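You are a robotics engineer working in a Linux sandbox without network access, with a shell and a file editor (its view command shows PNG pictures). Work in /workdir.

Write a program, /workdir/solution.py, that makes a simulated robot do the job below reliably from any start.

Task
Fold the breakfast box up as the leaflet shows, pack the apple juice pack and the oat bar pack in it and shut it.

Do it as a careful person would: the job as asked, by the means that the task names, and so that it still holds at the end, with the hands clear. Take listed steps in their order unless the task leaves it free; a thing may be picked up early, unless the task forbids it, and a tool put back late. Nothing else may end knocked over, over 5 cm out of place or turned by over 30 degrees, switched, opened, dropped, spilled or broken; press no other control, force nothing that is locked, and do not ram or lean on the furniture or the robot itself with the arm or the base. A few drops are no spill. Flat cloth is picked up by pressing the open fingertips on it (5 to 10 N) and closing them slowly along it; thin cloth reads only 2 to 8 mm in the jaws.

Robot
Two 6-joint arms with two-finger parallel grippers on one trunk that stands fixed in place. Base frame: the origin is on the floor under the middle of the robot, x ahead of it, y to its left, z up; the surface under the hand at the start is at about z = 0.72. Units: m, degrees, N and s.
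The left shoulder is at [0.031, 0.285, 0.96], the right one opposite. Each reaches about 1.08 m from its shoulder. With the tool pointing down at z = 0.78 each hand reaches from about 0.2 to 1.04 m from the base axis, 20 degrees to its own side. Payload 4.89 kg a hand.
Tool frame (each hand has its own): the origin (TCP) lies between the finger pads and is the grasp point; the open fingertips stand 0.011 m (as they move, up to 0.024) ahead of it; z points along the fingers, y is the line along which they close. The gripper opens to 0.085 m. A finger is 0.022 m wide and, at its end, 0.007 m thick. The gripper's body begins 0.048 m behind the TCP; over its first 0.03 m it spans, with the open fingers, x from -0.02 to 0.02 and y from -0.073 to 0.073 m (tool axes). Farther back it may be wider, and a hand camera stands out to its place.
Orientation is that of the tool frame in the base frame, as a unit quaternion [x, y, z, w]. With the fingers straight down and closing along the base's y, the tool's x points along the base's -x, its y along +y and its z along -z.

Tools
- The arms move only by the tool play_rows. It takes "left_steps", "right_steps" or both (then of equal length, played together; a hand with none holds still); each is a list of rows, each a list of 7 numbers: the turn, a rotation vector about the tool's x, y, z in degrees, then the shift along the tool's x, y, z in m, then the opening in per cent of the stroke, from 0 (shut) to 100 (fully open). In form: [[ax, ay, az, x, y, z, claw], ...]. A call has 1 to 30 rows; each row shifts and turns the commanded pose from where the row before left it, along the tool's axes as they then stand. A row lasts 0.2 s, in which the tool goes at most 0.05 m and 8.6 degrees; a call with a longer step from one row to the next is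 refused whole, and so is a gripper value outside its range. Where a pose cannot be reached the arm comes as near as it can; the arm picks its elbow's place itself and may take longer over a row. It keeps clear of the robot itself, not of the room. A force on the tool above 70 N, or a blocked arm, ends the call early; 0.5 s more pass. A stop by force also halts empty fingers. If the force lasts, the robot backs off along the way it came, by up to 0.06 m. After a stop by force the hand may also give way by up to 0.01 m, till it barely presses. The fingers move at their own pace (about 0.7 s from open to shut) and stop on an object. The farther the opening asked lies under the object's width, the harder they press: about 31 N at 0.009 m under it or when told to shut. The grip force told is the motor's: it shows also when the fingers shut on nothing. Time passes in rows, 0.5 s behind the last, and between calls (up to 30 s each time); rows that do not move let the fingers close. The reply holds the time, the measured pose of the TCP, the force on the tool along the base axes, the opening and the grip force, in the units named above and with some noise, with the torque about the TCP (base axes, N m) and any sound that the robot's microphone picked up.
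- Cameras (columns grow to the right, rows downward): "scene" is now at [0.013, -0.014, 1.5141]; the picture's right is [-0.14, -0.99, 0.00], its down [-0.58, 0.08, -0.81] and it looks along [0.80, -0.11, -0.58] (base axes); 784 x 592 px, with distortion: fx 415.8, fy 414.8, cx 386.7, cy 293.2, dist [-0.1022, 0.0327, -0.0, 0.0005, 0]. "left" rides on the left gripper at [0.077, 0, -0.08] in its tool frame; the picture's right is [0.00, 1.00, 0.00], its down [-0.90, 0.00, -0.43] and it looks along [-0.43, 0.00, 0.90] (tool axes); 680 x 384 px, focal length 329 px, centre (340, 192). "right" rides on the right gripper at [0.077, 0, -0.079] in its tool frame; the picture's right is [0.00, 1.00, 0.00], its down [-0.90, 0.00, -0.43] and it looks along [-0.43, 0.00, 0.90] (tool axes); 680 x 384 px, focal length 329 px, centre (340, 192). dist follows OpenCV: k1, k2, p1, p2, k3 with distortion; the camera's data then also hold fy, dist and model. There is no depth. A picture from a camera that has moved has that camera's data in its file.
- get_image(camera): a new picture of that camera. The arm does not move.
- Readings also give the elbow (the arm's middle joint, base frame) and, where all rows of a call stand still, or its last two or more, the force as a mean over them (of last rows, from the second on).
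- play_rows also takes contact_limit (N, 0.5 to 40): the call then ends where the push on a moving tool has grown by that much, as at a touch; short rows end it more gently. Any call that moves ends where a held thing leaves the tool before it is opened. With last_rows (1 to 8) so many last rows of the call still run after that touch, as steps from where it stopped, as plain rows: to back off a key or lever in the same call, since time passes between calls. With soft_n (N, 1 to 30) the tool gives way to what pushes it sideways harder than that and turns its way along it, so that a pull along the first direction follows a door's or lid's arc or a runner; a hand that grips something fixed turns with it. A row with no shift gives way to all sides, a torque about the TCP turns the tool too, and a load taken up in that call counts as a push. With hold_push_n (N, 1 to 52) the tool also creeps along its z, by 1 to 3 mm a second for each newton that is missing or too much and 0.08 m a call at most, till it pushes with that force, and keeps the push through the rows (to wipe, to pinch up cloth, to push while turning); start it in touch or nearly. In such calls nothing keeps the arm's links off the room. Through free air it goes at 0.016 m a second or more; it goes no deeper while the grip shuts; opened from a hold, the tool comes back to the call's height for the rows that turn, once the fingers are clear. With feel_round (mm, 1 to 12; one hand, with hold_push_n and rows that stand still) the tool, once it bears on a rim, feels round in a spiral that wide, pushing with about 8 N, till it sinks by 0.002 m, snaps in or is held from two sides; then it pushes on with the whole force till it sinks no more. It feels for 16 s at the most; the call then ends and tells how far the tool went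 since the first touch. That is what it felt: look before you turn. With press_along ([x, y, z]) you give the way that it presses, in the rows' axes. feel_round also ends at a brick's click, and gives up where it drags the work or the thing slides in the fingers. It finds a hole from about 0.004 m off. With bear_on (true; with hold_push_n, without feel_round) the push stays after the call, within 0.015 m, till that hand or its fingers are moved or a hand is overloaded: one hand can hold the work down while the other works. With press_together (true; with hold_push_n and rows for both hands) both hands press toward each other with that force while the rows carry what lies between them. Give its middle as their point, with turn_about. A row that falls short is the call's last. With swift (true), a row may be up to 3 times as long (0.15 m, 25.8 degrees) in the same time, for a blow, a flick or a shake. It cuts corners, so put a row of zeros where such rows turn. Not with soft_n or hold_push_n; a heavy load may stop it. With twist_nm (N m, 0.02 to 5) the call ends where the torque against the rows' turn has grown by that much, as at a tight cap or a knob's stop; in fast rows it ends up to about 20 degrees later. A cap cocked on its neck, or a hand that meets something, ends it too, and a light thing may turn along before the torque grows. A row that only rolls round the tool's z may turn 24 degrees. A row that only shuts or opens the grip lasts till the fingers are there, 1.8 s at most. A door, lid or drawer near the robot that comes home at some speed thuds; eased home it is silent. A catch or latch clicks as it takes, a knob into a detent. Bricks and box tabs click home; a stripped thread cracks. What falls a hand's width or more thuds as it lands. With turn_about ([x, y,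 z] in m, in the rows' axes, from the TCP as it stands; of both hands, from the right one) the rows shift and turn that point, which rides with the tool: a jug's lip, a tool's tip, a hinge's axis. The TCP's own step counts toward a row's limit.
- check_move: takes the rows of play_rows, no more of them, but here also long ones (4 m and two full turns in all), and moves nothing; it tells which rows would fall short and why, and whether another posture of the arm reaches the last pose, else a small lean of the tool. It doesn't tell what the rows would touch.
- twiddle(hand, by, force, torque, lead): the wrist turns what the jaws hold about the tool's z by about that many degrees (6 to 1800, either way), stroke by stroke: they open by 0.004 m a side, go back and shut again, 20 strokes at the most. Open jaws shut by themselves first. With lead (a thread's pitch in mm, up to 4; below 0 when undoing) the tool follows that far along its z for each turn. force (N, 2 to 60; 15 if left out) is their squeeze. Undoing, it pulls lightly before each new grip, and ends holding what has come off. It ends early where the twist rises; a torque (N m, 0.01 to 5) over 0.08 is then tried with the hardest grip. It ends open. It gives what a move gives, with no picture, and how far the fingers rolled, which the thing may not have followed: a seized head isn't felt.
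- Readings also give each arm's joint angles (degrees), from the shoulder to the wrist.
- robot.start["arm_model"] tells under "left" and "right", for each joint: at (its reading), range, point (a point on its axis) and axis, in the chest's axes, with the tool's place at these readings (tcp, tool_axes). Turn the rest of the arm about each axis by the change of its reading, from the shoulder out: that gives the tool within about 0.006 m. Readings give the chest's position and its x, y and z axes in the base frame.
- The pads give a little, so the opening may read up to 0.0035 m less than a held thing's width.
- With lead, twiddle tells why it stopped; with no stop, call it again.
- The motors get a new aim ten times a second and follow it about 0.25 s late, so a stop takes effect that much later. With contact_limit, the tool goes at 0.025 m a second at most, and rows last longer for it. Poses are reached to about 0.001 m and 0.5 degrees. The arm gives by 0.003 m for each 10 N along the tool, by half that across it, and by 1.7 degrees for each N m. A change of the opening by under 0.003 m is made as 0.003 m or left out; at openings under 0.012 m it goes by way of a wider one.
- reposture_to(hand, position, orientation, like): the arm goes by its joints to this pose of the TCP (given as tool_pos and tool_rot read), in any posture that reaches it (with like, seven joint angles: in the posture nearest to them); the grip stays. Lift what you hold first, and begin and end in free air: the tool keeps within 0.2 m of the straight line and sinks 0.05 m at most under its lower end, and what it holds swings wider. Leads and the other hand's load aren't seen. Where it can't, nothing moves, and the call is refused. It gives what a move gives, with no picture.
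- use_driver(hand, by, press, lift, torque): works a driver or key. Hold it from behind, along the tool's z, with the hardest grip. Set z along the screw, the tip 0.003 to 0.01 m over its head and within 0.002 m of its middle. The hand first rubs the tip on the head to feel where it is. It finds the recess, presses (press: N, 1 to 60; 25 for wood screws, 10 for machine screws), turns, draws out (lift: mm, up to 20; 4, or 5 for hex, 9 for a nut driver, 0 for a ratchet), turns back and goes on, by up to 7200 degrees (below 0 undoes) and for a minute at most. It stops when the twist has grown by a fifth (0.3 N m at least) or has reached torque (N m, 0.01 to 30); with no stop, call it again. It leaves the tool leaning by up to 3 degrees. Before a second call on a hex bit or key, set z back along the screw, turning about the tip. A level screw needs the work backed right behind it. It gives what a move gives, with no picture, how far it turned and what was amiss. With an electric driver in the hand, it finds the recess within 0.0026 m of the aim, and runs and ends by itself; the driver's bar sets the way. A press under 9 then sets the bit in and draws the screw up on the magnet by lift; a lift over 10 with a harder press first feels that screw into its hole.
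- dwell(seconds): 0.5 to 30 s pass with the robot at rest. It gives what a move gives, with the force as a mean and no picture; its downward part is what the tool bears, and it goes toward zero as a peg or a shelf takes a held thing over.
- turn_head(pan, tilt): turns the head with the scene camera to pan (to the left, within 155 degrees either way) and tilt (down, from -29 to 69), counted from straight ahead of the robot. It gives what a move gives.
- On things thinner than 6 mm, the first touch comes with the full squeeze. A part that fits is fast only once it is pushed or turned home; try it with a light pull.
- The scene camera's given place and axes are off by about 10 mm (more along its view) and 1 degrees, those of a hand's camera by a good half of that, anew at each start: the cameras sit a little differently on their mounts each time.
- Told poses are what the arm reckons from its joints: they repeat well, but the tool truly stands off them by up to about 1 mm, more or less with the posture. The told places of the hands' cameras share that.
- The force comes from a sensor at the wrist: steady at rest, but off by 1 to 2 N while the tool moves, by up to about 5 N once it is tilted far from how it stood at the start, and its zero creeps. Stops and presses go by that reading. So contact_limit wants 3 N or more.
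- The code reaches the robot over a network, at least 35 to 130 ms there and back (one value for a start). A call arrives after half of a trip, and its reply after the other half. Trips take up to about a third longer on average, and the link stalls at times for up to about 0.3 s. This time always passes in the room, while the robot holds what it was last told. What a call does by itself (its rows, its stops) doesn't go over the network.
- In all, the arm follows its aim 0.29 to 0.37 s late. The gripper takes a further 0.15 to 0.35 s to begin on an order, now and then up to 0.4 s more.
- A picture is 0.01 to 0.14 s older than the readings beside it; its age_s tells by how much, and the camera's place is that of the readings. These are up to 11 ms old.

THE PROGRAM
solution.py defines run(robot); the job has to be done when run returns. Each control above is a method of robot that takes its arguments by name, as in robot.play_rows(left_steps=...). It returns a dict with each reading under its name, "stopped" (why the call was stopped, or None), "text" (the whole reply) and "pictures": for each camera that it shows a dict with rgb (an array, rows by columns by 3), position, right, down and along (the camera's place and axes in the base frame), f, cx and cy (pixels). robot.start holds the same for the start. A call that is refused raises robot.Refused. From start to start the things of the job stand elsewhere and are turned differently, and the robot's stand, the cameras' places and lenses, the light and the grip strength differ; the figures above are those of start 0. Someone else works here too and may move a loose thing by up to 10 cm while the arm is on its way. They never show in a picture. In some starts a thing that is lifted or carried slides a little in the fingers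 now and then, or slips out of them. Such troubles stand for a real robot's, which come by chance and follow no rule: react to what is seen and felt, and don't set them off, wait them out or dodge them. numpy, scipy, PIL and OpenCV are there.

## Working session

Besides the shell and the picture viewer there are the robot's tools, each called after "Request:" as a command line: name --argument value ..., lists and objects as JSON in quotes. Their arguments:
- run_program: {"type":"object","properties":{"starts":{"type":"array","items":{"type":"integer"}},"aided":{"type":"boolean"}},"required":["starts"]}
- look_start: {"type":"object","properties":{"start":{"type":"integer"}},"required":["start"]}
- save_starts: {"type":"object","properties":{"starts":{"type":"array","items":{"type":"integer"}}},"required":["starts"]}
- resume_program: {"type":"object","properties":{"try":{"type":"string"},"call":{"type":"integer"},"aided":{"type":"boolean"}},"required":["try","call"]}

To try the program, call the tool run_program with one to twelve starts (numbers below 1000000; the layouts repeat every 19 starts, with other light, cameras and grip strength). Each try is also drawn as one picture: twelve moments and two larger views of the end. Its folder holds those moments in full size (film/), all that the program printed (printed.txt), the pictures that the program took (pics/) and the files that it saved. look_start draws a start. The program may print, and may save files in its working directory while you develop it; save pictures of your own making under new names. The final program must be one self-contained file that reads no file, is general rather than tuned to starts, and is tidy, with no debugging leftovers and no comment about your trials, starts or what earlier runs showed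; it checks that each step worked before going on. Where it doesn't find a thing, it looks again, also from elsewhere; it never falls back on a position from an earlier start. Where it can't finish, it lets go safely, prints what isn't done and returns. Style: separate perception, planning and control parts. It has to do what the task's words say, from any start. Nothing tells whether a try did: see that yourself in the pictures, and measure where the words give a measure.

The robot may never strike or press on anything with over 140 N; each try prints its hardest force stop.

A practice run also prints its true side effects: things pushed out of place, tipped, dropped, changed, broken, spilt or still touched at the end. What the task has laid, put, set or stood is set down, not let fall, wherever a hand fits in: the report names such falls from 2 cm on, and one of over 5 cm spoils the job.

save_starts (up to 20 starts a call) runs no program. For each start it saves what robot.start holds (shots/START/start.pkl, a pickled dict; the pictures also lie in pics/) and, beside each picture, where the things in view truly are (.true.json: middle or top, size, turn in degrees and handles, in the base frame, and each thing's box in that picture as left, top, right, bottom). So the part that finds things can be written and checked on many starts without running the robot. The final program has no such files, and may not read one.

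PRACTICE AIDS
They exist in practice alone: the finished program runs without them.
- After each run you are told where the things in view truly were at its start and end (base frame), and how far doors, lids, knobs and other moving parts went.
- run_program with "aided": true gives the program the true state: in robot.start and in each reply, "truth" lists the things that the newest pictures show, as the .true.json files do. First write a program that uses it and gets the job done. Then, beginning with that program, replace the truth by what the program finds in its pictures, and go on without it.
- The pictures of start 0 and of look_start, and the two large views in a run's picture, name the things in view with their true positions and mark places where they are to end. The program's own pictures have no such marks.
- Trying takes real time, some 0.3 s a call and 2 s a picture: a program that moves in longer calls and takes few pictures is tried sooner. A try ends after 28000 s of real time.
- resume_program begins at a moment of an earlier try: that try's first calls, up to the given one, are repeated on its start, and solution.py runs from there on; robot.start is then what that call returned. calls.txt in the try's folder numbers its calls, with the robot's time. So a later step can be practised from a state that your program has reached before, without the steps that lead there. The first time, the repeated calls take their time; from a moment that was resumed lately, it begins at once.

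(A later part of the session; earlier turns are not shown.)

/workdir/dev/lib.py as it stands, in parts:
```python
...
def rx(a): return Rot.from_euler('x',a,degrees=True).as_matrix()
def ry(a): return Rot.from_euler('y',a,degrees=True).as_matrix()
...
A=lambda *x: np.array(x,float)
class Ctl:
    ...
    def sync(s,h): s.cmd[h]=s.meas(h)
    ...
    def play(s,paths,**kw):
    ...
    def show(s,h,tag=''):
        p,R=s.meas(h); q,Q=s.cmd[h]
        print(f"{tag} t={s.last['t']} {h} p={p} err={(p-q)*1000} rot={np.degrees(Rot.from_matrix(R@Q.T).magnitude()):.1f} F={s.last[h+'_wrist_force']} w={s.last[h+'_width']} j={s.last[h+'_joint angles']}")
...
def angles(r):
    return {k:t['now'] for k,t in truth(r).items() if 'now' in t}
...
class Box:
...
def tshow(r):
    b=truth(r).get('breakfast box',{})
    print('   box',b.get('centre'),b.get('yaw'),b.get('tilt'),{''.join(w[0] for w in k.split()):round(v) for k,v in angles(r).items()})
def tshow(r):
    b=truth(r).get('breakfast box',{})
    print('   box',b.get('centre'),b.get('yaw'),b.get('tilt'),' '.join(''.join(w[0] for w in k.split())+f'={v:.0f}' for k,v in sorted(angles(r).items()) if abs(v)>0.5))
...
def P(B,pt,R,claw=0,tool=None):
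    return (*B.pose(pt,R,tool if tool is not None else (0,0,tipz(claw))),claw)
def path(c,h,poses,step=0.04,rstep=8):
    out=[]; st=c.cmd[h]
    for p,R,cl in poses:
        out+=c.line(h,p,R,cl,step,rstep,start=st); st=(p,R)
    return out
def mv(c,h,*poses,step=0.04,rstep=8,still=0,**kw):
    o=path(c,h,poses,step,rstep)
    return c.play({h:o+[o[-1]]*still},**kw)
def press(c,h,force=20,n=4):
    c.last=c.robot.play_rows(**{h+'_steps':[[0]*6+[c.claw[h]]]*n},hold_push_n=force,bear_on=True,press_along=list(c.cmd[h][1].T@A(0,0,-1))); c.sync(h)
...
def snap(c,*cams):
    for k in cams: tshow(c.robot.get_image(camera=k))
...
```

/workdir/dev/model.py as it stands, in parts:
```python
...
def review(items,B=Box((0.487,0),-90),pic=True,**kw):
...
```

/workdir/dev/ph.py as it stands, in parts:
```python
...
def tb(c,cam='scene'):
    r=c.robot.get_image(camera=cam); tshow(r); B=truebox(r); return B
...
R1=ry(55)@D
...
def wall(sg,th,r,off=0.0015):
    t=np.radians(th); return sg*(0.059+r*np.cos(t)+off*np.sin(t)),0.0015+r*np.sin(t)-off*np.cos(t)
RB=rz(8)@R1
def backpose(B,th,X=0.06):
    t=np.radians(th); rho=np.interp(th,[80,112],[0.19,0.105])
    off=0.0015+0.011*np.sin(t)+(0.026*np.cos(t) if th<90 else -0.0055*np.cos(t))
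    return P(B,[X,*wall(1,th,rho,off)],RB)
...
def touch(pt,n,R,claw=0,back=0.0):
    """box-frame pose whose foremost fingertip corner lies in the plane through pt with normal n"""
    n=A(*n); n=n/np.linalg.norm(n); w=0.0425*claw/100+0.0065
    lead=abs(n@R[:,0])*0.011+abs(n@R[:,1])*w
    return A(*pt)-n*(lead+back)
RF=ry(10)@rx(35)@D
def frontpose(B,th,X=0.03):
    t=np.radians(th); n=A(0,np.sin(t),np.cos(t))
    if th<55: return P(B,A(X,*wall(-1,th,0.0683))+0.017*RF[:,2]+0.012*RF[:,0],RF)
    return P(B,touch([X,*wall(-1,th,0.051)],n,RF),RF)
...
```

View /workdir/tmp/tops.png

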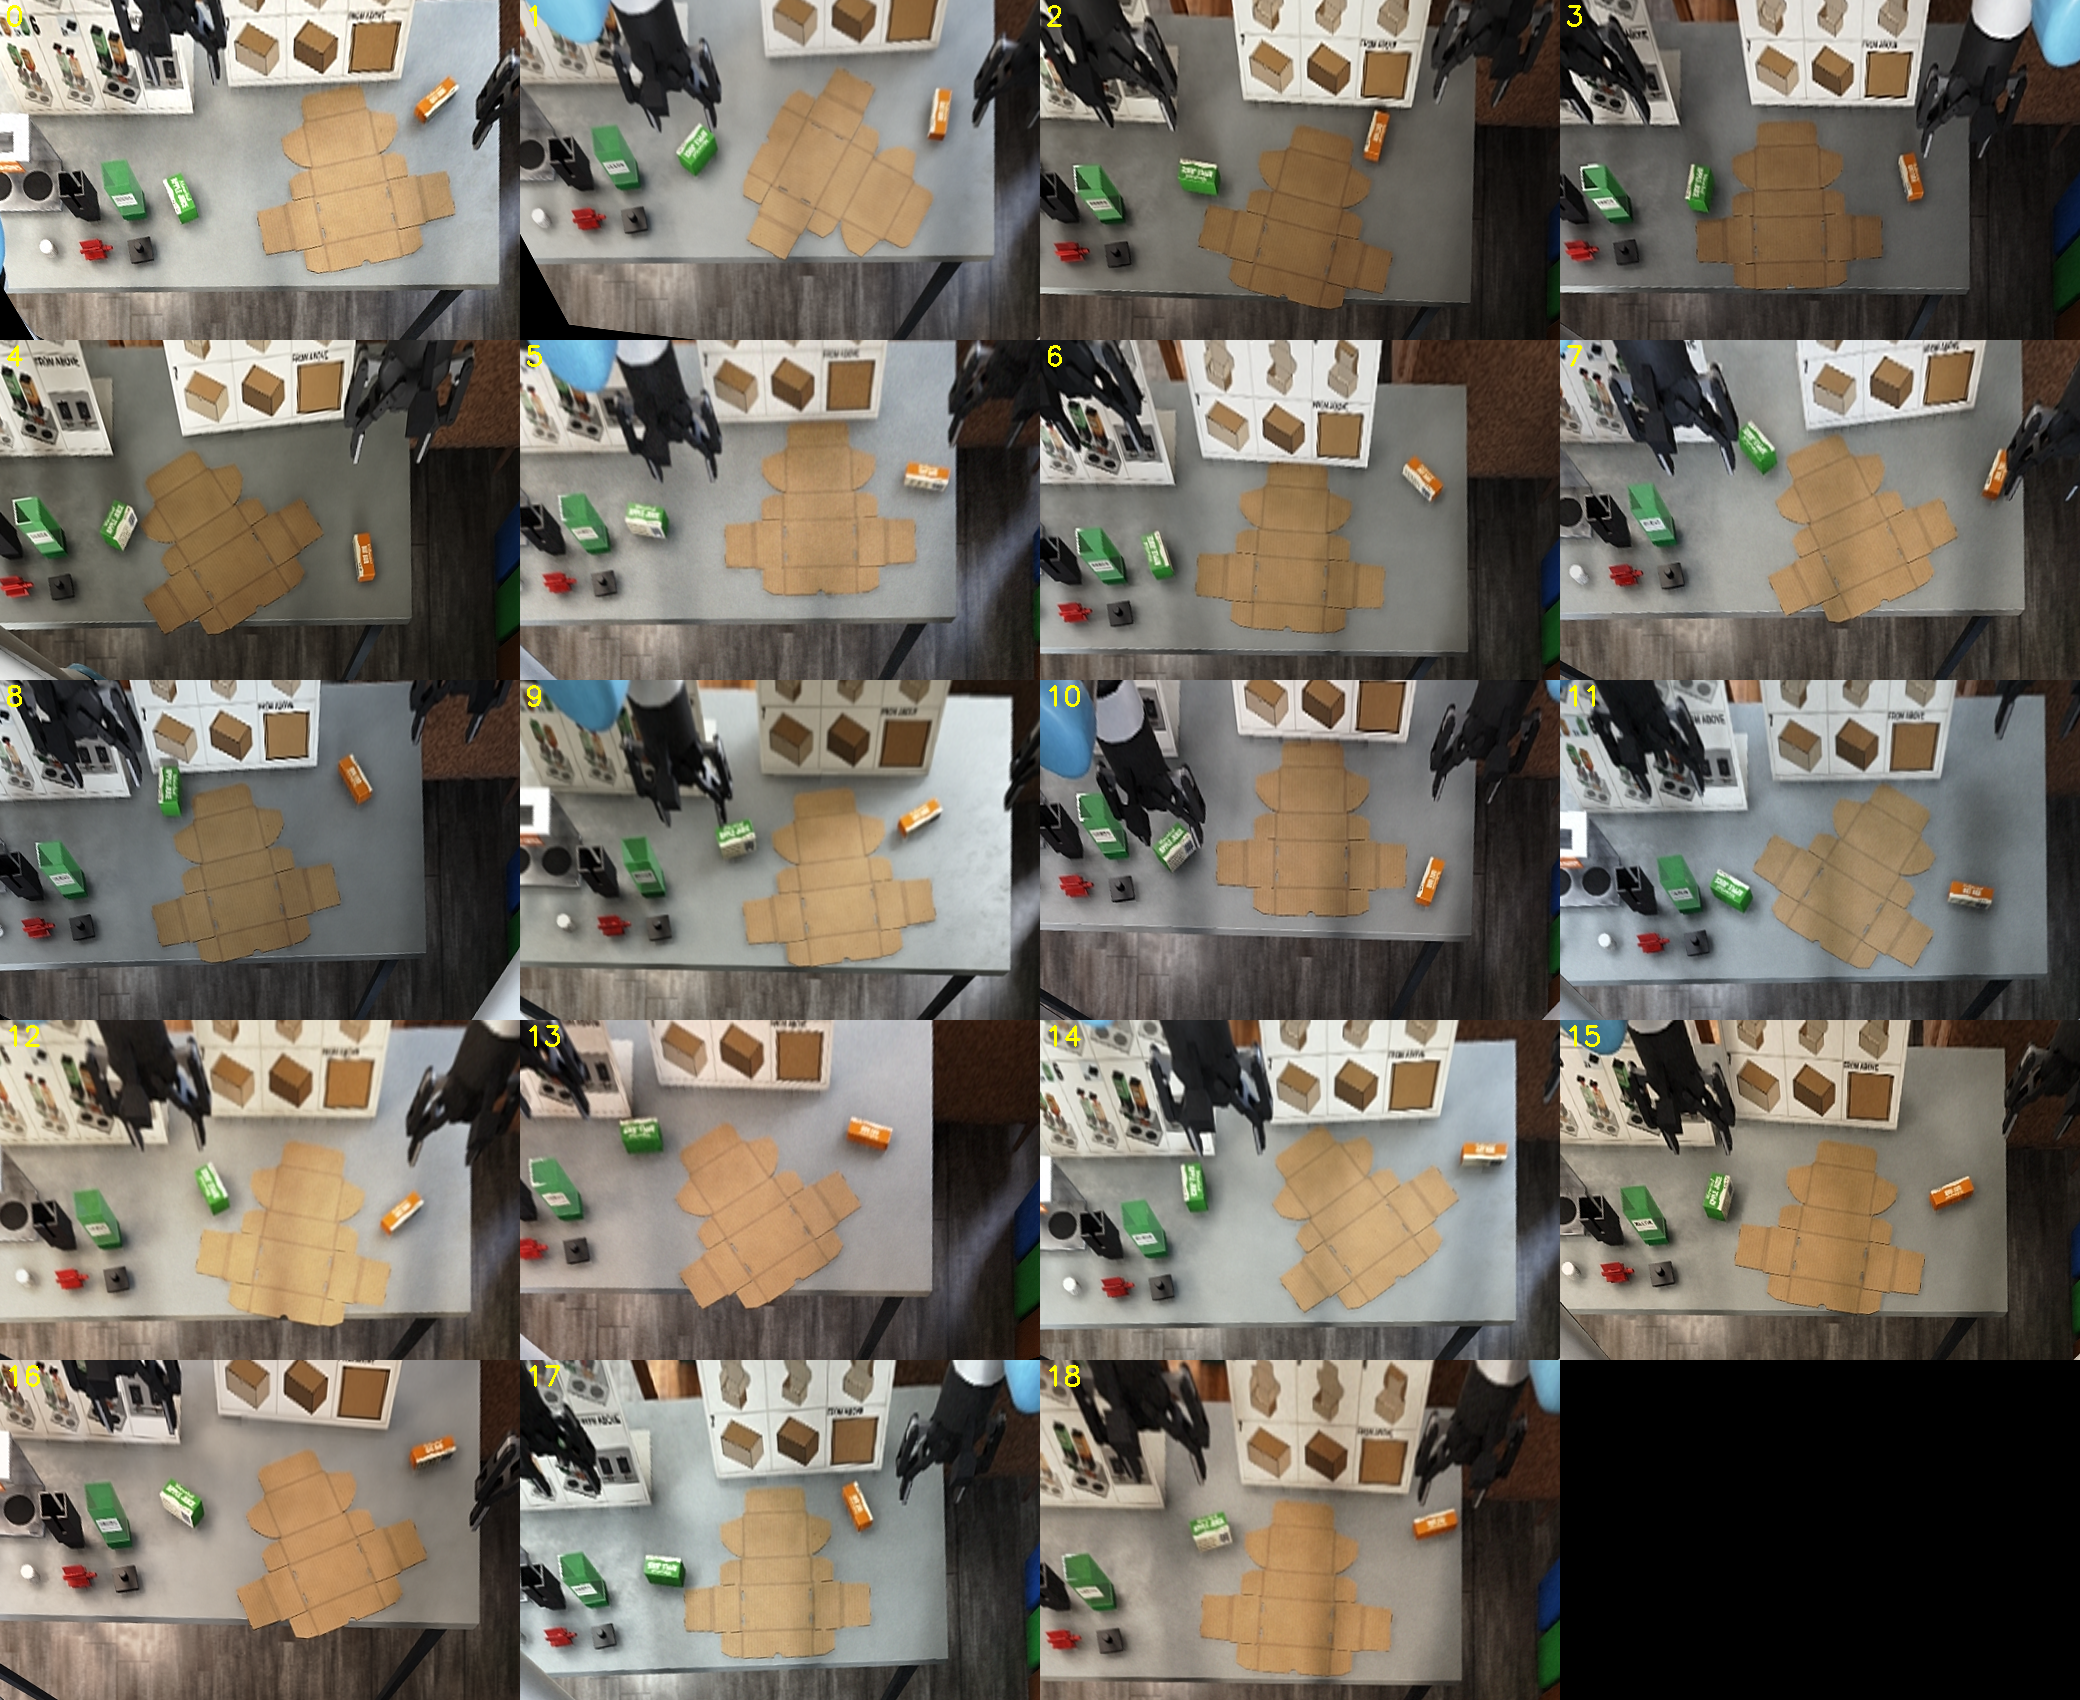

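```bash
cd /workdir && cat tmp/top.py && python3 -c "
import json
for s in range(19):
    t=json.load(open(f'shots/{s}/pics/000_scene.true.json'))
    T=t['things'] if isinstance(t,dict) else t
    print(s,[(x['name'][:14],x['centre'][:2],x.get('yaw')) for x in T if x['name'] in('breakfast box','apple juice pack','oat bar pack')])
"
```

```text
import pickle, numpy as np, cv2
def proj(p, P):
    d=P-p['position']
    x=d@p['right']; y=d@p['down']; z=d@p['along']
    x=x/z;y=y/z
    if 'dist' in p and p['dist'] is not None:
        k1,k2,p1,p2,k3=p['dist']; r2=x*x+y*y
        s=1+k1*r2+k2*r2*r2+k3*r2**3
        x,y=x*s+2*p1*x*y+p2*(r2+2*x*x), y*s+p1*(r2+2*y*y)+2*p2*x*y
    return p['cx']+p['f']*x, p['cy']+p.get('fy',p['f'])*y
def top(p,x0=0.35,x1=1.2,y0=-0.6,y1=0.7,res=0.0025,z=0.723):
    xs=np.arange(x1,x0,-res); ys=np.arange(y1,y0,-res)
    X,Y=np.meshgrid(xs,ys,indexing='ij')
    u,v=proj(p,np.stack([X,Y,np.full_like(X,z)],-1))
    return cv2.remap(p['rgb'],u.astype('f4'),v.astype('f4'),cv2.INTER_CUBIC)
if __name__=='__main__':
    ims=[]
    for s in range(19):
        d=pickle.load(open(f'shots/{s}/start.pkl','rb'))
        t=top(d['pictures']['scene']).copy()
        cv2.putText(t,str(s),(5,25),0,0.9,(255,255,0),2)
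        ims.append(t)
    ims.append(np.zeros_like(ims[0]))
    W=np.vstack([np.hstack(ims[i*4:i*4+4]) for i in range(5)])
    cv2.imwrite('tmp/tops.png',W[...,::-1])
0 [('breakfast box', [0.676, -0.177], -78.0), ('apple juice pa', [0.702, 0.247], -157.0), ('oat bar pack', [0.939, -0.37], -48.0)]
1 [('breakfast box', [0.774, -0.029], 152.0), ('apple juice pa', [0.794, 0.243], 140.0), ('oat bar pack', [0.883, -0.34], 172.0)]
2 [('breakfast box', [0.569, 0.065], -102.0), ('apple juice pa', [0.725, 0.303], 83.0), ('oat bar pack', [0.853, -0.128], 166.0)]
3 [('breakfast box', [0.626, 0.136], -88.0), ('apple juice pa', [0.742, 0.36], 171.0), ('oat bar pack', [0.782, -0.174], -166.0)]
4 [('breakfast box', [0.636, 0.121], -58.0), ('apple juice pa', [0.729, 0.4], -26.0), ('oat bar pack', [0.648, -0.206], -173.0)]
5 [('breakfast box', [0.687, -0.039], -89.0), ('apple juice pa', [0.734, 0.388], -99.0), ('oat bar pack', [0.843, -0.302], -100.0)]
6 [('breakfast box', [0.628, 0.075], -93.0), ('apple juice pa', [0.676, 0.404], 17.0), ('oat bar pack', [0.888, -0.26], -136.0)]
7 [('breakfast box', [0.634, -0.075], -66.0), ('apple juice pa', [0.888, 0.182], 40.0), ('oat bar pack', [0.827, -0.408], 159.0)]
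8 [('breakfast box', [0.635, 0.081], -78.0), ('apple juice pa', [0.915, 0.263], 177.0), ('oat bar pack', [0.94, -0.204], 28.0)]
9 [('breakfast box', [0.641, -0.095], -82.0), ('apple juice pa', [0.801, 0.162], -72.0), ('oat bar pack', [0.872, -0.292], -58.0)]
10 [('breakfast box', [0.715, 0.031], -89.0), ('apple juice pa', [0.733, 0.367], -44.0), ('oat bar pack', [0.674, -0.266], 162.0)]
11 [('breakfast box', [0.64, -0.018], -122.0), ('apple juice pa', [0.656, 0.258], 59.0), ('oat bar pack', [0.642, -0.334], -102.0)]
12 [('breakfast box', [0.563, -0.037], -101.0), ('apple juice pa', [0.744, 0.159], 26.0), ('oat bar pack', [0.686, -0.304], -50.0)]
13 [('breakfast box', [0.674, 0.076], -56.0), ('apple juice pa', [0.911, 0.388], 95.0), ('oat bar pack', [0.933, -0.168], 74.0)]
14 [('breakfast box', [0.656, -0.115], -54.0), ('apple juice pa', [0.775, 0.315], -174.0), ('oat bar pack', [0.853, -0.394], -92.0)]
15 [('breakfast box', [0.632, 0.028], -99.0), ('apple juice pa', [0.776, 0.306], -14.0), ('oat bar pack', [0.799, -0.281], 113.0)]
16 [('breakfast box', [0.664, -0.155], -67.0), ('apple juice pa', [0.812, 0.211], -124.0), ('oat bar pack', [0.963, -0.402], -71.0)]
17 [('breakfast box', [0.597, 0.054], -90.0), ('apple juice pa', [0.688, 0.334], 81.0), ('oat bar pack', [0.837, -0.156], 22.0)]
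18 [('breakfast box', [0.541, 0.041], -93.0), ('apple juice pa', [0.752, 0.25], -72.0), ('oat bar pack', [0.789, -0.306], 107.0)]
```

```bash
cd /workdir && cat >> dev/ph.py <<'E'

def drag2(c,B,G,pts=((-0.13,0.02),(0.13,0.02)),over=1.15):
    H=('left','right')
    c.play({h:path(c,h,[P(B,[*p,0.06],D),P(B,[*p,0.015],D)]) for h,p in zip(H,pts)})
    c.play({h:path(c,h,[P(B,[*p,0.0],D)],0.004) for h,p in zip(H,pts)})
    y0=np.degrees(np.arctan2(B.R[1,0],B.R[0,0])); y1=np.degrees(np.arctan2(G.R[1,0],G.R[0,0])); dy=(y1-y0+180)%360-180
    n=int(max(np.linalg.norm(G.o-B.o)/0.01,abs(dy)/3))+2
    S=[Box(B.o+(G.o-B.o)*over*t,y0+dy*over*t) for t in np.arange(1,n+1)/n]
    c.play({h:[P(s,[*p,0.0],D) for s in S] for h,p in zip(H,pts)})
    c.play({h:path(c,h,[P(S[-1],[*p,0.03],D)]) for h,p in zip(H,pts)})
E
cat > solution.py <<'E'
import sys,os,time,pickle
sys.path.insert(0,'/workdir/dev')
from ph import *
def run(robot):
    c=Ctl(robot)
    B=tb(c)
    E={0.626:0.48,0.687:0.505,0.715:0.56,0.641:0.48,0.664:0.54,0.64:0.46}
    e=E[min(E,key=lambda k:abs(k-B.o[0]))]
    G=Box((e+0.07,B.o[1]*0.5),-90); print('goal',G.o)
    drag2(c,B,G); B=tb(c)
    def a(tag): 
        r=c.robot.dwell(seconds=0.5); print(tag,r['t'],angles(r).get('front wall'),r['right_wrist_force'])
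    H=rx(3)@ry(-22)@D
    p,R,_=frontpose(B,0)
    c.play({'left':path(c,'left',[P(B,[-0.025,0.032,0.04],H,0),P(B,[-0.025,0.032,0.012],H,0)]),'right':path(c,'right',[P(B,[0.06,-0.15,0.06],RF),(p-0.04*R[:,2]+0.005*R[:,0],R,0),(p+0.005*R[:,0],R,0)])})
    mv(c,'left',P(B,[-0.025,0.032,0.003],H,0),step=0.003)
    press(c,'left',25)
    mv(c,'right',*[frontpose(B,t) for t in (0,10,20,30,40,50,60,70,80,90,100,110,118,125,130,135)],step=0.03); a('at')
    c.robot.dwell(seconds=6); a('held')
    mv(c,'right',*[frontpose(B,t) for t in (125,110,95,80,62,56)]); a('rest'); tb(c)
E
```

```text
(no output)
```

Request:
run_program --starts '[3,5,10,16]' --aided true

```text
start 3: the program ran to its end; ended at 29 s after 16 calls; force stops 0; side effects: togo is still touched; picture: runs/024_start3/film.png
truly, at the start (base frame, m): breakfast box middle [0.626, 0.136, 0.721], turned -88.0 degrees; apple juice pack middle [0.742, 0.36, 0.736], turned 171.0 degrees; breakfast box inside top [0.63, 0.136, 0.723], turned -88.0 degrees; oat bar pack middle [0.782, -0.174, 0.729], turned -166.0 degrees; breakfast box right inner wall middle [0.633, -0.067, 0.721], turned to 0.0 degrees (shut 90.0, open 0.0); breakfast box left inner wall middle [0.62, 0.339, 0.721], turned to 0.0 degrees (shut 90.0, open 0.0); breakfast box left wall top middle [0.621, 0.302, 0.721], turned to 0.0 degrees (shut 90.0, open 0.0); breakfast box right wall top middle [0.632, -0.03, 0.721], turned to 0.0 degrees (shut 90.0, open 0.0); breakfast box left outer wall middle [0.623, 0.264, 0.721], turned to -0.0 degrees (shut 90.0, open 0.0); breakfast box left front ear middle [0.531, 0.249, 0.721], turned to -0.0 degrees (shut 90.0, open 0.0); breakfast box right outer wall middle [0.63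, 0.008, 0.721], turned to -0.0 degrees (shut 90.0, open 0.0); breakfast box right front ear middle [0.538, 0.017, 0.721], turned to -0.0 degrees (shut 90.0, open 0.0); green hopper middle [0.69, 0.565, 0.767], turned -83.0 degrees; breakfast box left back ear middle [0.715, 0.255, 0.721], turned to 0.0 degrees (shut 90.0, open 0.0); hopper lid middle [0.585, 0.55, 0.733], turned -80.0 degrees; breakfast box right back ear middle [0.722, 0.023, 0.721], turned to 0.0 degrees (shut 90.0, open 0.0)
truly, at the end (base frame, m): breakfast box middle [0.554, 0.065, 0.721], turned -88.0 degrees; apple juice pack middle [0.742, 0.36, 0.736], turned 171.0 degrees; breakfast box inside top [0.558, 0.065, 0.723], turned -88.0 degrees; oat bar pack middle [0.782, -0.174, 0.729], turned -166.0 degrees; breakfast box front wall middle [0.487, 0.063, 0.755], turned to 76.9 degrees (shut 90.0, open 0.0); breakfast box back wall middle [0.648, 0.068, 0.721], turned to 0.0 degrees (shut 90.0, open 0.0); breakfast box left outer wall middle [0.55, 0.193, 0.721], turned to 0.0 degrees (shut 90.0, open 0.0); breakfast box right front ear middle [0.491, -0.054, 0.754], turned to 0.0 degrees (shut 90.0, open 0.0); breakfast box left back ear middle [0.643, 0.184, 0.722], turned to 0.0 degrees (shut 90.0, open 0.0); breakfast box left front ear middle [0.484, 0.179, 0.754], turned to 0.0 degrees (shut 90.0, open 0.0); breakfast box left wall top middle [0.549, 0.23, 0.722], turned to 0.1 degrees (shut 90.0, open 0.0); breakfast box lid middle [0.739, 0.07, 0.721], turned to -0.0 degrees (shut 90.0, open 0.0); breakfast box right outer wall middle [0.558, -0.063, 0.722], turned to 0.0 degrees (shut 90.0, open 0.0); breakfast box right back ear middle [0.65, -0.049, 0.722], turned to 0.0 degrees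 (shut 90.0, open 0.0); breakfast box left inner wall middle [0.548, 0.268, 0.722], turned to 0.0 degrees (shut 90.0, open 0.0); breakfast box left lid wing middle [0.736, 0.178, 0.722], turned to 0.0 degrees (shut 90.0, open 0.0)
truly, parts that move: breakfast box right inner wall turns from 90 (shut) to 0 (open) degrees: 0 at the start, 0 to 0 on the way, 0 at the end; breakfast box left inner wall turns from 90 (shut) to 0 (open) degrees: 0 at the start, 0 to 0 on the way, 0 at the end; breakfast box left wall top turns from 90 (shut) to 0 (open) degrees: 0 at the start, 0 to 0.1 on the way, 0.1 at the end; breakfast box right wall top turns from 90 (shut) to 0 (open) degrees: 0 at the start, 0 to 0.1 on the way, 0.1 at the end; breakfast box left outer wall turns from 90 (shut) to 0 (open) degrees: -0 at the start, -0 to -0 on the way, 0 at the end; breakfast box left front ear turns from 90 (shut) to 0 (open) degrees: -0 at the start, -0 to -0 on the way, 0 at the end; breakfast box right outer wall turns from 90 (shut) to 0 (open) degrees: -0 at the start, -0 to -0 on the way, 0 at the end; breakfast box right front ear turns from 90 (shut) to 0 (open) degrees: -0 at the start, -0 to -0 on the way, 0 at the end
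   box [0.626, 0.136, 0.721] -88.0 0 
goal [0.55  0.068 0.72 ]
   box [0.551, 0.066, 0.722] -89.0 0 
at 18.4 131.0 [-2.8, 2.1, 0.0]
held 26.0 131.0 [-2.7, 1.6, -0.1]
rest 28.8 76.9 [-2.4, 0.5, -1.6]
   box [0.554, 0.065, 0.721] -88.0 0 fw=77

start 5: the program ran to its end; ended at 30 s after 16 calls; force stops 0; side effects: togo is still touched; picture: runs/024_start5/film.png
truly, at the start (base frame, m): breakfast box middle [0.687, -0.039, 0.721], turned -89.0 degrees; apple juice pack middle [0.734, 0.388, 0.736], turned -99.0 degrees; breakfast box inside top [0.691, -0.039, 0.723], turned -89.0 degrees; oat bar pack middle [0.843, -0.302, 0.729], turned -100.0 degrees; breakfast box left inner wall middle [0.683, 0.164, 0.721], turned to 0.0 degrees (shut 90.0, open 0.0); breakfast box left wall top middle [0.683, 0.127, 0.721], turned to 0.0 degrees (shut 90.0, open 0.0); breakfast box left front ear middle [0.592, 0.076, 0.721], turned to -0.0 degrees (shut 90.0, open 0.0); breakfast box right inner wall middle [0.69, -0.242, 0.721], turned to 0.0 degrees (shut 90.0, open 0.0); breakfast box left outer wall middle [0.684, 0.089, 0.721], turned to -0.0 degrees (shut 90.0, open 0.0); breakfast box right wall top middle [0.69, -0.205, 0.721], turned to 0.0 degrees (shut 90.0, open 0.0); breakfast box right front ear middle [0.597, -0.157, 0.721], turned to -0.0 degrees (shut 90.0, open 0.0); breakfast box right outer wall middle [0.689, -0.167, 0.721], turned to -0.0 degrees (shut 90.0, open 0.0); breakfast box left back ear middle [0.777, 0.079, 0.721], turned to 0.0 degrees (shut 90.0, open 0.0); breakfast box right back ear middle [0.781, -0.153, 0.721], turned to 0.0 degrees (shut 90.0, open 0.0); breakfast box front wall middle [0.593, -0.041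, 0.721], turned to 0.0 degrees (shut 90.0, open 0.0); hopper lid middle [0.585, 0.5, 0.733], turned -80.0 degrees
truly, at the end (base frame, m): breakfast box middle [0.58, -0.021, 0.721], turned -88.0 degrees; apple juice pack middle [0.734, 0.388, 0.736], turned -99.0 degrees; breakfast box inside top [0.584, -0.02, 0.723], turned -88.0 degrees; oat bar pack middle [0.843, -0.302, 0.729], turned -100.0 degrees; breakfast box front wall middle [0.514, -0.023, 0.755], turned to 77.2 degrees (shut 90.0, open 0.0); breakfast box back wall middle [0.674, -0.017, 0.722], turned to 0.0 degrees (shut 90.0, open 0.0); breakfast box right front ear middle [0.518, -0.139, 0.754], turned to 0.0 degrees (shut 90.0, open 0.0); breakfast box left outer wall middle [0.576, 0.107, 0.722], turned to 0.0 degrees (shut 90.0, open 0.0); breakfast box left back ear middle [0.668, 0.099, 0.722], turned to 0.0 degrees (shut 90.0, open 0.0); breakfast box left front ear middle [0.51, 0.093, 0.754], turned to 0.0 degrees (shut 90.0, open 0.0); breakfast box left wall top middle [0.574, 0.145, 0.722], turned to 0.1 degrees (shut 90.0, open 0.0); breakfast box lid middle [0.765, -0.014, 0.722], turned to -0.0 degrees (shut 90.0, open 0.0); breakfast box right outer wall middle [0.585, -0.149, 0.722], turned to 0.0 degrees (shut 90.0, open 0.0); breakfast box right back ear middle [0.676, -0.134, 0.722], turned to 0.0 degrees (shut 90.0, open 0.0); breakfast box left lid wing middle [0.762, 0.094, 0.722], turned to 0.0 degrees (shut 90.0, open 0.0); breakfast box left inner wall middle [0.573, 0.182, 0.722], turned to 0.0 degrees (shut 90.0, open 0.0)
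truly, parts that move: breakfast box left inner wall turns from 90 (shut) to 0 (open) degrees: 0 at the start, 0 to 0 on the way, 0 at the end; breakfast box left wall top turns from 90 (shut) to 0 (open) degrees: 0 at the start, 0 to 0.1 on the way, 0.1 at the end; breakfast box left front ear turns from 90 (shut) to 0 (open) degrees: -0 at the start, -0 to -0 on the way, 0 at the end; breakfast box right inner wall turns from 90 (shut) to 0 (open) degrees: 0 at the start, 0 to 0 on the way, 0 at the end; breakfast box left outer wall turns from 90 (shut) to 0 (open) degrees: -0 at the start, -0 to -0 on the way, 0 at the end; breakfast box right wall top turns from 90 (shut) to 0 (open) degrees: 0 at the start, 0 to 0.1 on the way, 0.1 at the end; breakfast box right front ear turns from 90 (shut) to 0 (open) degrees: -0 at the start, -0 to -0 on the way, 0 at the end; breakfast box right outer wall turns from 90 (shut) to 0 (open) degrees: -0 at the start, -0 to -0 on the way, 0 at the end
   box [0.687, -0.039, 0.721] -89.0 0 
goal [ 0.575  -0.0195  0.72  ]
   box [0.577, -0.02, 0.722] -89.0 0 
at 19.1 131.2 [-1.6, 0.8, 2.4]
held 26.8 131.3 [-1.4, 0.8, 2.3]
rest 29.9 77.2 [0.5, 0.4, 0.1]
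   box [0.58, -0.021, 0.721] -88.0 0 fw=77

start 10: the program ran to its end; ended at 29 s after 16 calls; force stops 0; side effects: togo is still touched; picture: runs/024_start10/film.png
truly, at the start (base frame, m): breakfast box middle [0.715, 0.031, 0.721], turned -89.0 degrees; apple juice pack middle [0.733, 0.367, 0.736], turned -44.0 degrees; breakfast box inside top [0.719, 0.031, 0.723], turned -89.0 degrees; oat bar pack middle [0.674, -0.266, 0.729], turned 162.0 degrees; breakfast box right inner wall middle [0.718, -0.173, 0.721], turned to 0.0 degrees (shut 90.0, open 0.0); breakfast box left front ear middle [0.622, 0.146, 0.721], turned to -0.0 degrees (shut 90.0, open 0.0); breakfast box right wall top middle [0.717, -0.135, 0.721], turned to 0.0 degrees (shut 90.0, open 0.0); breakfast box right front ear middle [0.625, -0.087, 0.721], turned to -0.0 degrees (shut 90.0, open 0.0); breakfast box left inner wall middle [0.713, 0.234, 0.721], turned to 0.0 degrees (shut 90.0, open 0.0); breakfast box right outer wall middle [0.717, -0.097, 0.721], turned to -0.0 degrees (shut 90.0, open 0.0); breakfast box left wall top middle [0.713, 0.196, 0.721], turned to 0.0 degrees (shut 90.0, open 0.0); breakfast box left outer wall middle [0.714, 0.159, 0.721], turned to -0.0 degrees (shut 90.0, open 0.0); hopper lid middle [0.635, 0.5, 0.733], turned -80.0 degrees; breakfast box right back ear middle [0.809, -0.085, 0.721], turned to 0.0 degrees (shut 90.0, open 0.0); breakfast box front wall middle [0.622, 0.029, 0.721], turned to 0.0 degrees (shut 90.0, open 0.0); green hopper middle [0.74, 0.515, 0.767], turned -83.0 degrees
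truly, at the end (base frame, m): breakfast box middle [0.638, 0.014, 0.721], turned -88.0 degrees; apple juice pack middle [0.733, 0.367, 0.736], turned -44.0 degrees; breakfast box inside top [0.642, 0.014, 0.723], turned -88.0 degrees; oat bar pack middle [0.674, -0.266, 0.729], turned 162.0 degrees; breakfast box front wall middle [0.571, 0.011, 0.755], turned to 76.9 degrees (shut 90.0, open 0.0); breakfast box back wall middle [0.732, 0.017, 0.721], turned to 0.0 degrees (shut 90.0, open 0.0); breakfast box left outer wall middle [0.633, 0.142, 0.722], turned to 0.0 degrees (shut 90.0, open 0.0); breakfast box right front ear middle [0.576, -0.105, 0.754], turned to 0.0 degrees (shut 90.0, open 0.0); breakfast box left back ear middle [0.726, 0.134, 0.722], turned to 0.0 degrees (shut 90.0, open 0.0); breakfast box left front ear middle [0.567, 0.128, 0.754], turned to 0.0 degrees (shut 90.0, open 0.0); breakfast box left wall top middle [0.632, 0.18, 0.722], turned to 0.1 degrees (shut 90.0, open 0.0); breakfast box lid middle [0.823, 0.021, 0.721], turned to -0.0 degrees (shut 90.0, open 0.0); breakfast box right outer wall middle [0.643, -0.114, 0.722], turned to 0.0 degrees (shut 90.0, open 0.0); breakfast box right back ear middle [0.734, -0.099, 0.722], turned to 0.0 degrees (shut 90.0, open 0.0); breakfast box left lid wing middle [0.819, 0.129, 0.722], turned to 0.0 degrees (shut 90.0, open 0.0); breakfast box left inner wall middle [0.63, 0.217, 0.722], turned to 0.0 degrees (shut 90.0, open 0.0)
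truly, parts that move: breakfast box right inner wall turns from 90 (shut) to 0 (open) degrees: 0 at the start, 0 to 0 on the way, 0 at the end; breakfast box left front ear turns from 90 (shut) to 0 (open) degrees: -0 at the start, -0 to -0 on the way, 0 at the end; breakfast box right wall top turns from 90 (shut) to 0 (open) degrees: 0 at the start, 0 to 0.1 on the way, 0.1 at the end; breakfast box right front ear turns from 90 (shut) to 0 (open) degrees: -0 at the start, -0 to -0 on the way, 0 at the end; breakfast box left inner wall turns from 90 (shut) to 0 (open) degrees: 0 at the start, 0 to 0 on the way, 0 at the end; breakfast box right outer wall turns from 90 (shut) to 0 (open) degrees: -0 at the start, -0 to -0 on the way, 0 at the end; breakfast box left wall top turns from 90 (shut) to 0 (open) degrees: 0 at the start, 0 to 0.1 on the way, 0.1 at the end; breakfast box left outer wall turns from 90 (shut) to 0 (open) degrees: -0 at the start, -0 to -0 on the way, 0 at the end
   box [0.715, 0.031, 0.721] -89.0 0 
goal [0.63   0.0155 0.72  ]
   box [0.635, 0.015, 0.722] -89.0 0 
at 18.5 130.9 [-1.0, -0.5, 1.3]
held 26.1 130.9 [-0.9, -0.8, 1.5]
rest 29.3 76.9 [1.9, -1.4, 0.3]
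   box [0.638, 0.014, 0.721] -88.0 0 fw=77

start 16: the program ran to its end; ended at 30 s after 16 calls; force stops 0; side effects: togo is still touched; picture: runs/024_start16/film.png
truly, at the start (base frame, m): breakfast box middle [0.664, -0.155, 0.721], turned -67.0 degrees; apple juice pack middle [0.812, 0.211, 0.736], turned -124.0 degrees; breakfast box inside top [0.668, -0.153, 0.723], turned -67.0 degrees; oat bar pack middle [0.963, -0.402, 0.729], turned -71.0 degrees; green hopper middle [0.74, 0.365, 0.767], turned -83.0 degrees; hopper lid middle [0.635, 0.35, 0.733], turned -80.0 degrees; breakfast box right front ear middle [0.625, -0.298, 0.721], turned to -0.0 degrees (shut 90.0, open 0.0); breakfast box left inner wall middle [0.584, 0.032, 0.721], turned to 0.0 degrees (shut 90.0, open 0.0); breakfast box left wall top middle [0.599, -0.002, 0.721], turned to 0.0 degrees (shut 90.0, open 0.0); breakfast box front wall middle [0.579, -0.191, 0.721], turned to 0.0 degrees (shut 90.0, open 0.0); breakfast box left back ear middle [0.703, -0.011, 0.721], turned to 0.0 degrees (shut 90.0, open 0.0); breakfast box left outer wall middle [0.614, -0.037, 0.721], turned to -0.0 degrees (shut 90.0, open 0.0); breakfast box left lid wing middle [0.792, 0.018, 0.721], turned to 0.0 degrees (shut 90.0, open 0.0); breakfast box right outer wall middle [0.715, -0.272, 0.721], turned to -0.0 degrees (shut 90.0, open 0.0); breakfast box right wall top middle [0.73, -0.307, 0.721], turned to 0.0 degrees (shut 90.0, open 0.0); paddle wheel middle [0.631, 0.453, 0.738], turned 8.0 degrees
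truly, at the end (base frame, m): breakfast box middle [0.612, -0.077, 0.721], turned -89.0 degrees; apple juice pack middle [0.812, 0.211, 0.736], turned -124.0 degrees; breakfast box inside top [0.616, -0.077, 0.723], turned -89.0 degrees; oat bar pack middle [0.963, -0.402, 0.729], turned -71.0 degrees; breakfast box front wall middle [0.545, -0.078, 0.755], turned to 76.8 degrees (shut 90.0, open 0.0); breakfast box back wall middle [0.706, -0.076, 0.722], turned to 0.0 degrees (shut 90.0, open 0.0); breakfast box left outer wall middle [0.611, 0.051, 0.721], turned to 0.0 degrees (shut 90.0, open 0.0); breakfast box right front ear middle [0.547, -0.194, 0.754], turned to 0.0 degrees (shut 90.0, open 0.0); breakfast box left back ear middle [0.703, 0.04, 0.722], turned to 0.0 degrees (shut 90.0, open 0.0); breakfast box left front ear middle [0.545, 0.039, 0.754], turned to 0.0 degrees (shut 90.0, open 0.0); breakfast box left wall top middle [0.611, 0.089, 0.722], turned to 0.1 degrees (shut 90.0, open 0.0); breakfast box lid middle [0.798, -0.075, 0.722], turned to -0.0 degrees (shut 90.0, open 0.0); breakfast box right outer wall middle [0.613, -0.205, 0.722], turned to 0.0 degrees (shut 90.0, open 0.0); breakfast box right back ear middle [0.705, -0.193, 0.722], turned to 0.0 degrees (shut 90.0, open 0.0); breakfast box left lid wing middle [0.797, 0.032, 0.722], turned to 0.0 degrees (shut 90.0, open 0.0); breakfast box left inner wall middle [0.61, 0.126, 0.722], turned to -0.0 degrees (shut 90.0, open 0.0)
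truly, parts that move: breakfast box right front ear turns from 90 (shut) to 0 (open) degrees: -0 at the start, -0 to -0 on the way, 0 at the end; breakfast box left inner wall turns from 90 (shut) to 0 (open) degrees: 0 at the start, 0 to 0 on the way, -0 at the end; breakfast box left wall top turns from 90 (shut) to 0 (open) degrees: 0 at the start, 0 to 0.1 on the way, 0.1 at the end; breakfast box front wall turns from 90 (shut) to 0 (open) degrees: 0 at the start, 0 to 130.8 on the way, 76.8 at the end; breakfast box left back ear turns from 90 (shut) to 0 (open) degrees: 0 at the start, 0 to 0 on the way, 0 at the end; breakfast box left outer wall turns from 90 (shut) to 0 (open) degrees: -0 at the start, -0 to -0 on the way, 0 at the end; breakfast box left lid wing turns from 90 (shut) to 0 (open) degrees: 0 at the start, 0 to 0 on the way, 0 at the end; breakfast box right outer wall turns from 90 (shut) to 0 (open) degrees: -0 at the start, -0 to -0 on the way, 0 at the end
   box [0.664, -0.155, 0.721] -67.0 0 
goal [ 0.61   -0.0775  0.72  ]
   box [0.609, -0.076, 0.722] -91.0 0 
at 19.4 130.7 [-2.8, 1.2, 2.3]
held 27.0 130.8 [-1.8, 1.5, 3.0]
rest 30.1 76.8 [0.0, -0.2, 0.9]
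   box [0.612, -0.077, 0.721] -89.0 0 fw=77
```

```bash
cd /workdir && cat >> dev/ph.py <<'E'

def lerpR(x,xs,Rs):
    from scipy.spatial.transform import Slerp
    return Slerp(xs,Rot.from_matrix(np.array(Rs)))(np.clip(x,xs[0],xs[-1])).as_matrix()
def wallpush(B,sg,th,r,X,R):
    t=np.radians(th); n=A(0,-sg*np.sin(t),np.cos(t))
    return P(B,touch([X,*wall(sg,th,r)],n,R),R)
RB2=rx(-40)@ry(55)@D; RB3=rx(-38)@ry(25)@D
def backpath(B):
    a=[backpose(B,t,0.065) for t in (50,60,70,80)]
    a+=[wallpush(B,1,88,0.15,0.07,RB),wallpush(B,1,90,0.10,0.07,rx(-15)@R1),wallpush(B,1,92,0.06,0.07,RB2),wallpush(B,1,100,0.052,0.05,RB3)]
    return a
def backover(B,th): return wallpush(B,1,th,0.052,0.05,RB3)
HB=rx(18)@D
def lift(c,h,dz=0.03):
    p,R=c.cmd[h]
    if not mv(c,h,(p+[0,0,dz],R,c.claw[h]+(6 if c.claw[h]>0 else 0))): mv(c,h,(p+[0,0,dz],R,c.claw[h]))
    c.sync(h)
def holdat(c,B,h,pt,R,claw,force=25,above=0.03):
    lead=0.011*abs(R[2,0])+(0.0065+0.0425*claw/100)*abs(R[2,1])
    mv(c,h,P(B,[*pt,above],R,claw),P(B,[*pt,0.012+lead],R,claw))
    mv(c,h,P(B,[*pt,0.002+lead],R,claw),step=0.004)
    press(c,h,force); c.show(h,'hold')
def back3(c,B):
    mv(c,'right',*[backpose(B,t) for t in (80,65,50,38)])
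    lift(c,'left'); holdat(c,B,'left',(0.01,-0.02),HB,60); B=tb(c)
    mv(c,'right',*backpath(B),step=0.03); c.show('right'); tshow(c.last)
    for ths in ((110,120,130),(138,145),(150,155)):
        mv(c,'right',*[backover(B,t) for t in ths],step=0.03); c.show('right'); tshow(c.last)
    c.robot.dwell(seconds=6); snap(c,'scene')
    mv(c,'right',*[backover(B,t) for t in (145,130,115,100,85,75)],P(B,[0.17,0.12,0.08],RB3),P(B,[0.22,0.06,0.15],ry(30)@D)); snap(c,'scene')
def earR(s,tilt=50): return ry(s*tilt)@D
def earpose(B,s,e,ph,r=0.04,z=0.022,lean=0.001):
    t=np.radians(ph); d=A(s*np.cos(t),-e*np.sin(t),0); n=A(-s*np.sin(t),-e*np.cos(t),0); R=earR(s)
    return P(B,touch(A(s*0.0899,e*(0.059+lean),z)+r*d,n,R,back=0.0015),R)
E
cd dev && cat > t1.py <<'E'
from model import *
from ph import *
I=Box((0,0),0); I.o=A(0,0,0)
L=P(I,[0.01,-0.02,0.006],HB,60)
bp=backpath(I)
items=[({'bw':88},L,bp[4]),({'bw':90},L,bp[5]),({'bw':92},L,bp[6]),({'bw':100},L,bp[7]),({'bw':125,'l':-15},L,backover(I,125)),({'bw':150,'l':-45,'rbe':-26,'lbe':-26},L,backover(I,150))]
review(items[:4],pic=False); review(items[4:],pic=True)
L=P(I,[-0.02,0,0.003],D,60); g={'bw':87,'l':-25,'fw':87}
items=[({**g,'rfe':p},L,earpose(I,1,-1,p)) for p in (-10,45,90,140)]+[({**g,'rfe':82,'rbe':p},L,earpose(I,1,1,p)) for p in (-10,45,90,140)]
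review(items,pic=False)
E
python3 t1.py
```

```text
{'bw': 88} 
   L pad+/floor:0 pad-/floor:0 pad+/table:3 pad-/table:3 
   R pad+/l:0 pad-/l:1 fing+/l:2 pad+/rlw:2 pad-/rlw:2 fing+/rlw:3 fing-/l:4 fing-/rlw:4 link-/rlw:4 | hh 83
{'bw': 90} 
   L pad+/floor:0 pad-/floor:0 pad+/table:3 pad-/table:3 
   R link-/rlw:0 pad-/l:0 palm/rlw:0 pad+/l:1 fing-/l:2 fing-/rlw:2 pad-/rlw:2 pad+/rlw:4 link+/rlw:5 fing+/l:6 | hh 75
{'bw': 92} 
   L pad+/floor:0 pad-/floor:0 pad+/table:3 pad-/table:3 
   R fing-/bw:0 pad-/bw:0 fing-/rbe:3 pad+/bw:4 pad+/l:4 pad-/l:4 pad-/rlw:5 fing-/l:6 | hh 81
{'bw': 100} 
   L pad+/floor:0 pad-/floor:0 pad+/table:3 pad-/table:3 
   R pad-/bw:0 pad+/bw:2 fing-/bw:4 | hh 71
left 0.487 [38,36,117,168,101,37] [38,36,117,168,101,37] [38,36,117,168,101,37] [38,36,117,168,101,37]
left 0.6 [32,42,104,162,99,31] [32,42,104,162,99,31] [32,42,104,162,99,31] [32,42,104,162,99,31]
right 0.487 [0,26,114,129,36,-14] [0,32,114,131,35,0] [0,42,101,103,35,0] [11,43,87,97,59,10]
right 0.6 [0,37,94,120,36,-14] [0,42,94,121,35,0] [0,52,79,91,35,0] [9,55,62,83,60,8]
{'bw': 125, 'l': -15} 
   L cam/l:0 pad+/floor:0 pad-/floor:0 pad+/table:3 pad-/table:3 
   R pad-/bw:0 pad+/bw:3 fing-/bw:4 | hh 46
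{'bw': 150, 'l': -45, 'rbe': -26, 'lbe': -26} 
   L cam/l:0 cam/tf:0 pad+/floor:0 pad-/floor:0 palm/l:0 palm/tf:0 pad+/table:3 pad-/table:3 
   R pad-/bw:0 fing-/bw:3 pad+/bw:3 pad-/l:6 | hh 27
left 0.487 [38,36,117,168,101,37] [38,36,117,168,101,37]
left 0.6 [32,42,104,162,99,31] [32,42,104,162,99,31]
right 0.487 [11,41,92,100,58,10] [12,41,96,104,58,11]
right 0.6 [10,53,69,87,59,9] [10,52,73,91,59,9]
{'bw': 87, 'l': -25, 'fw': 87, 'rfe': -10} 
   L pad+/floor:0 pad-/floor:0 pad+/table:3 pad-/table:3 
   R fing+/rfe:0 fing-/rfe:0 pad+/rfe:0 pad-/rfe:0 | hh 104
{'bw': 87, 'l': -25, 'fw': 87, 'rfe': 45} 
   L pad+/floor:0 pad-/floor:0 pad+/table:3 pad-/table:3 
   R pad+/rfe:0 fing+/rfe:1 pad-/rfe:3 | hh 92
{'bw': 87, 'l': -25, 'fw': 87, 'rfe': 90} 
   L pad+/floor:0 pad-/floor:0 pad+/table:3 pad-/table:3 
   R pad+/rfe:0 fing+/rfe:1 pad-/rfe:4 | hh 65
{'bw': 87, 'l': -25, 'fw': 87, 'rfe': 140} 
   L pad+/floor:0 pad-/floor:0 pad+/table:3 pad-/table:3 
   R pad+/rfe:0 fing+/rfe:3 pad-/rfe:3 | hh 42
{'bw': 87, 'l': -25, 'fw': 87, 'rfe': 82, 'rbe': -10} 
   L pad+/floor:0 pad-/floor:0 pad+/table:3 pad-/table:3 
   R fing+/rbe:0 fing-/rbe:0 pad+/rbe:0 pad-/rbe:0 | hh 104
{'bw': 87, 'l': -25, 'fw': 87, 'rfe': 82, 'rbe': 45} 
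   L pad+/floor:0 pad-/floor:0 pad+/table:3 pad-/table:3 
   R pad+/rbe:0 fing+/rbe:1 pad-/rbe:3 | hh 92
{'bw': 87, 'l': -25, 'fw': 87, 'rfe': 82, 'rbe': 90} 
   L pad+/floor:0 pad-/floor:0 pad+/table:3 pad-/table:3 
   R pad+/rbe:0 fing+/rbe:1 pad-/rbe:4 | hh 65
{'bw': 87, 'l': -25, 'fw': 87, 'rfe': 82, 'rbe': 140} 
   L pad+/floor:0 pad-/floor:0 pad+/table:3 pad-/table:3 
   R pad+/rbe:0 fing+/rbe:3 pad-/rbe:3 cam/rlw:5 | hh 42
left 0.487 [30,35,110,145,90,30] [30,35,110,145,90,30] [30,35,110,145,90,30] [30,35,110,145,90,30] [30,35,110,145,90,30] [30,35,110,145,90,30] [30,35,110,145,90,30] [30,35,110,145,90,30]
left 0.6 [25,43,94,137,90,25] [25,43,94,137,90,25] [25,43,94,137,90,25] [25,43,94,137,90,25] [25,43,94,137,90,25] [25,43,94,137,90,25] [25,43,94,137,90,25] [25,43,94,137,90,25]
right 0.487 [-7,32,147,170,41,-12] [-7,33,141,166,40,-10] [-2,36,136,170,40,-3] [2,37,135,175,40,3] [-5,39,122,154,40,-8] [-5,36,128,158,40,-9] [-2,37,130,165,40,-3] [2,39,128,169,40,3]
right 0.6 [-6,36,129,159,40,-9] [-5,38,123,155,40,-8] [-1,41,118,157,40,-2] [2,42,118,162,40,3] [-4,46,102,143,40,-6] [-4,43,109,147,40,-7] [-1,43,112,153,40,-2] [2,45,110,156,40,2]
```

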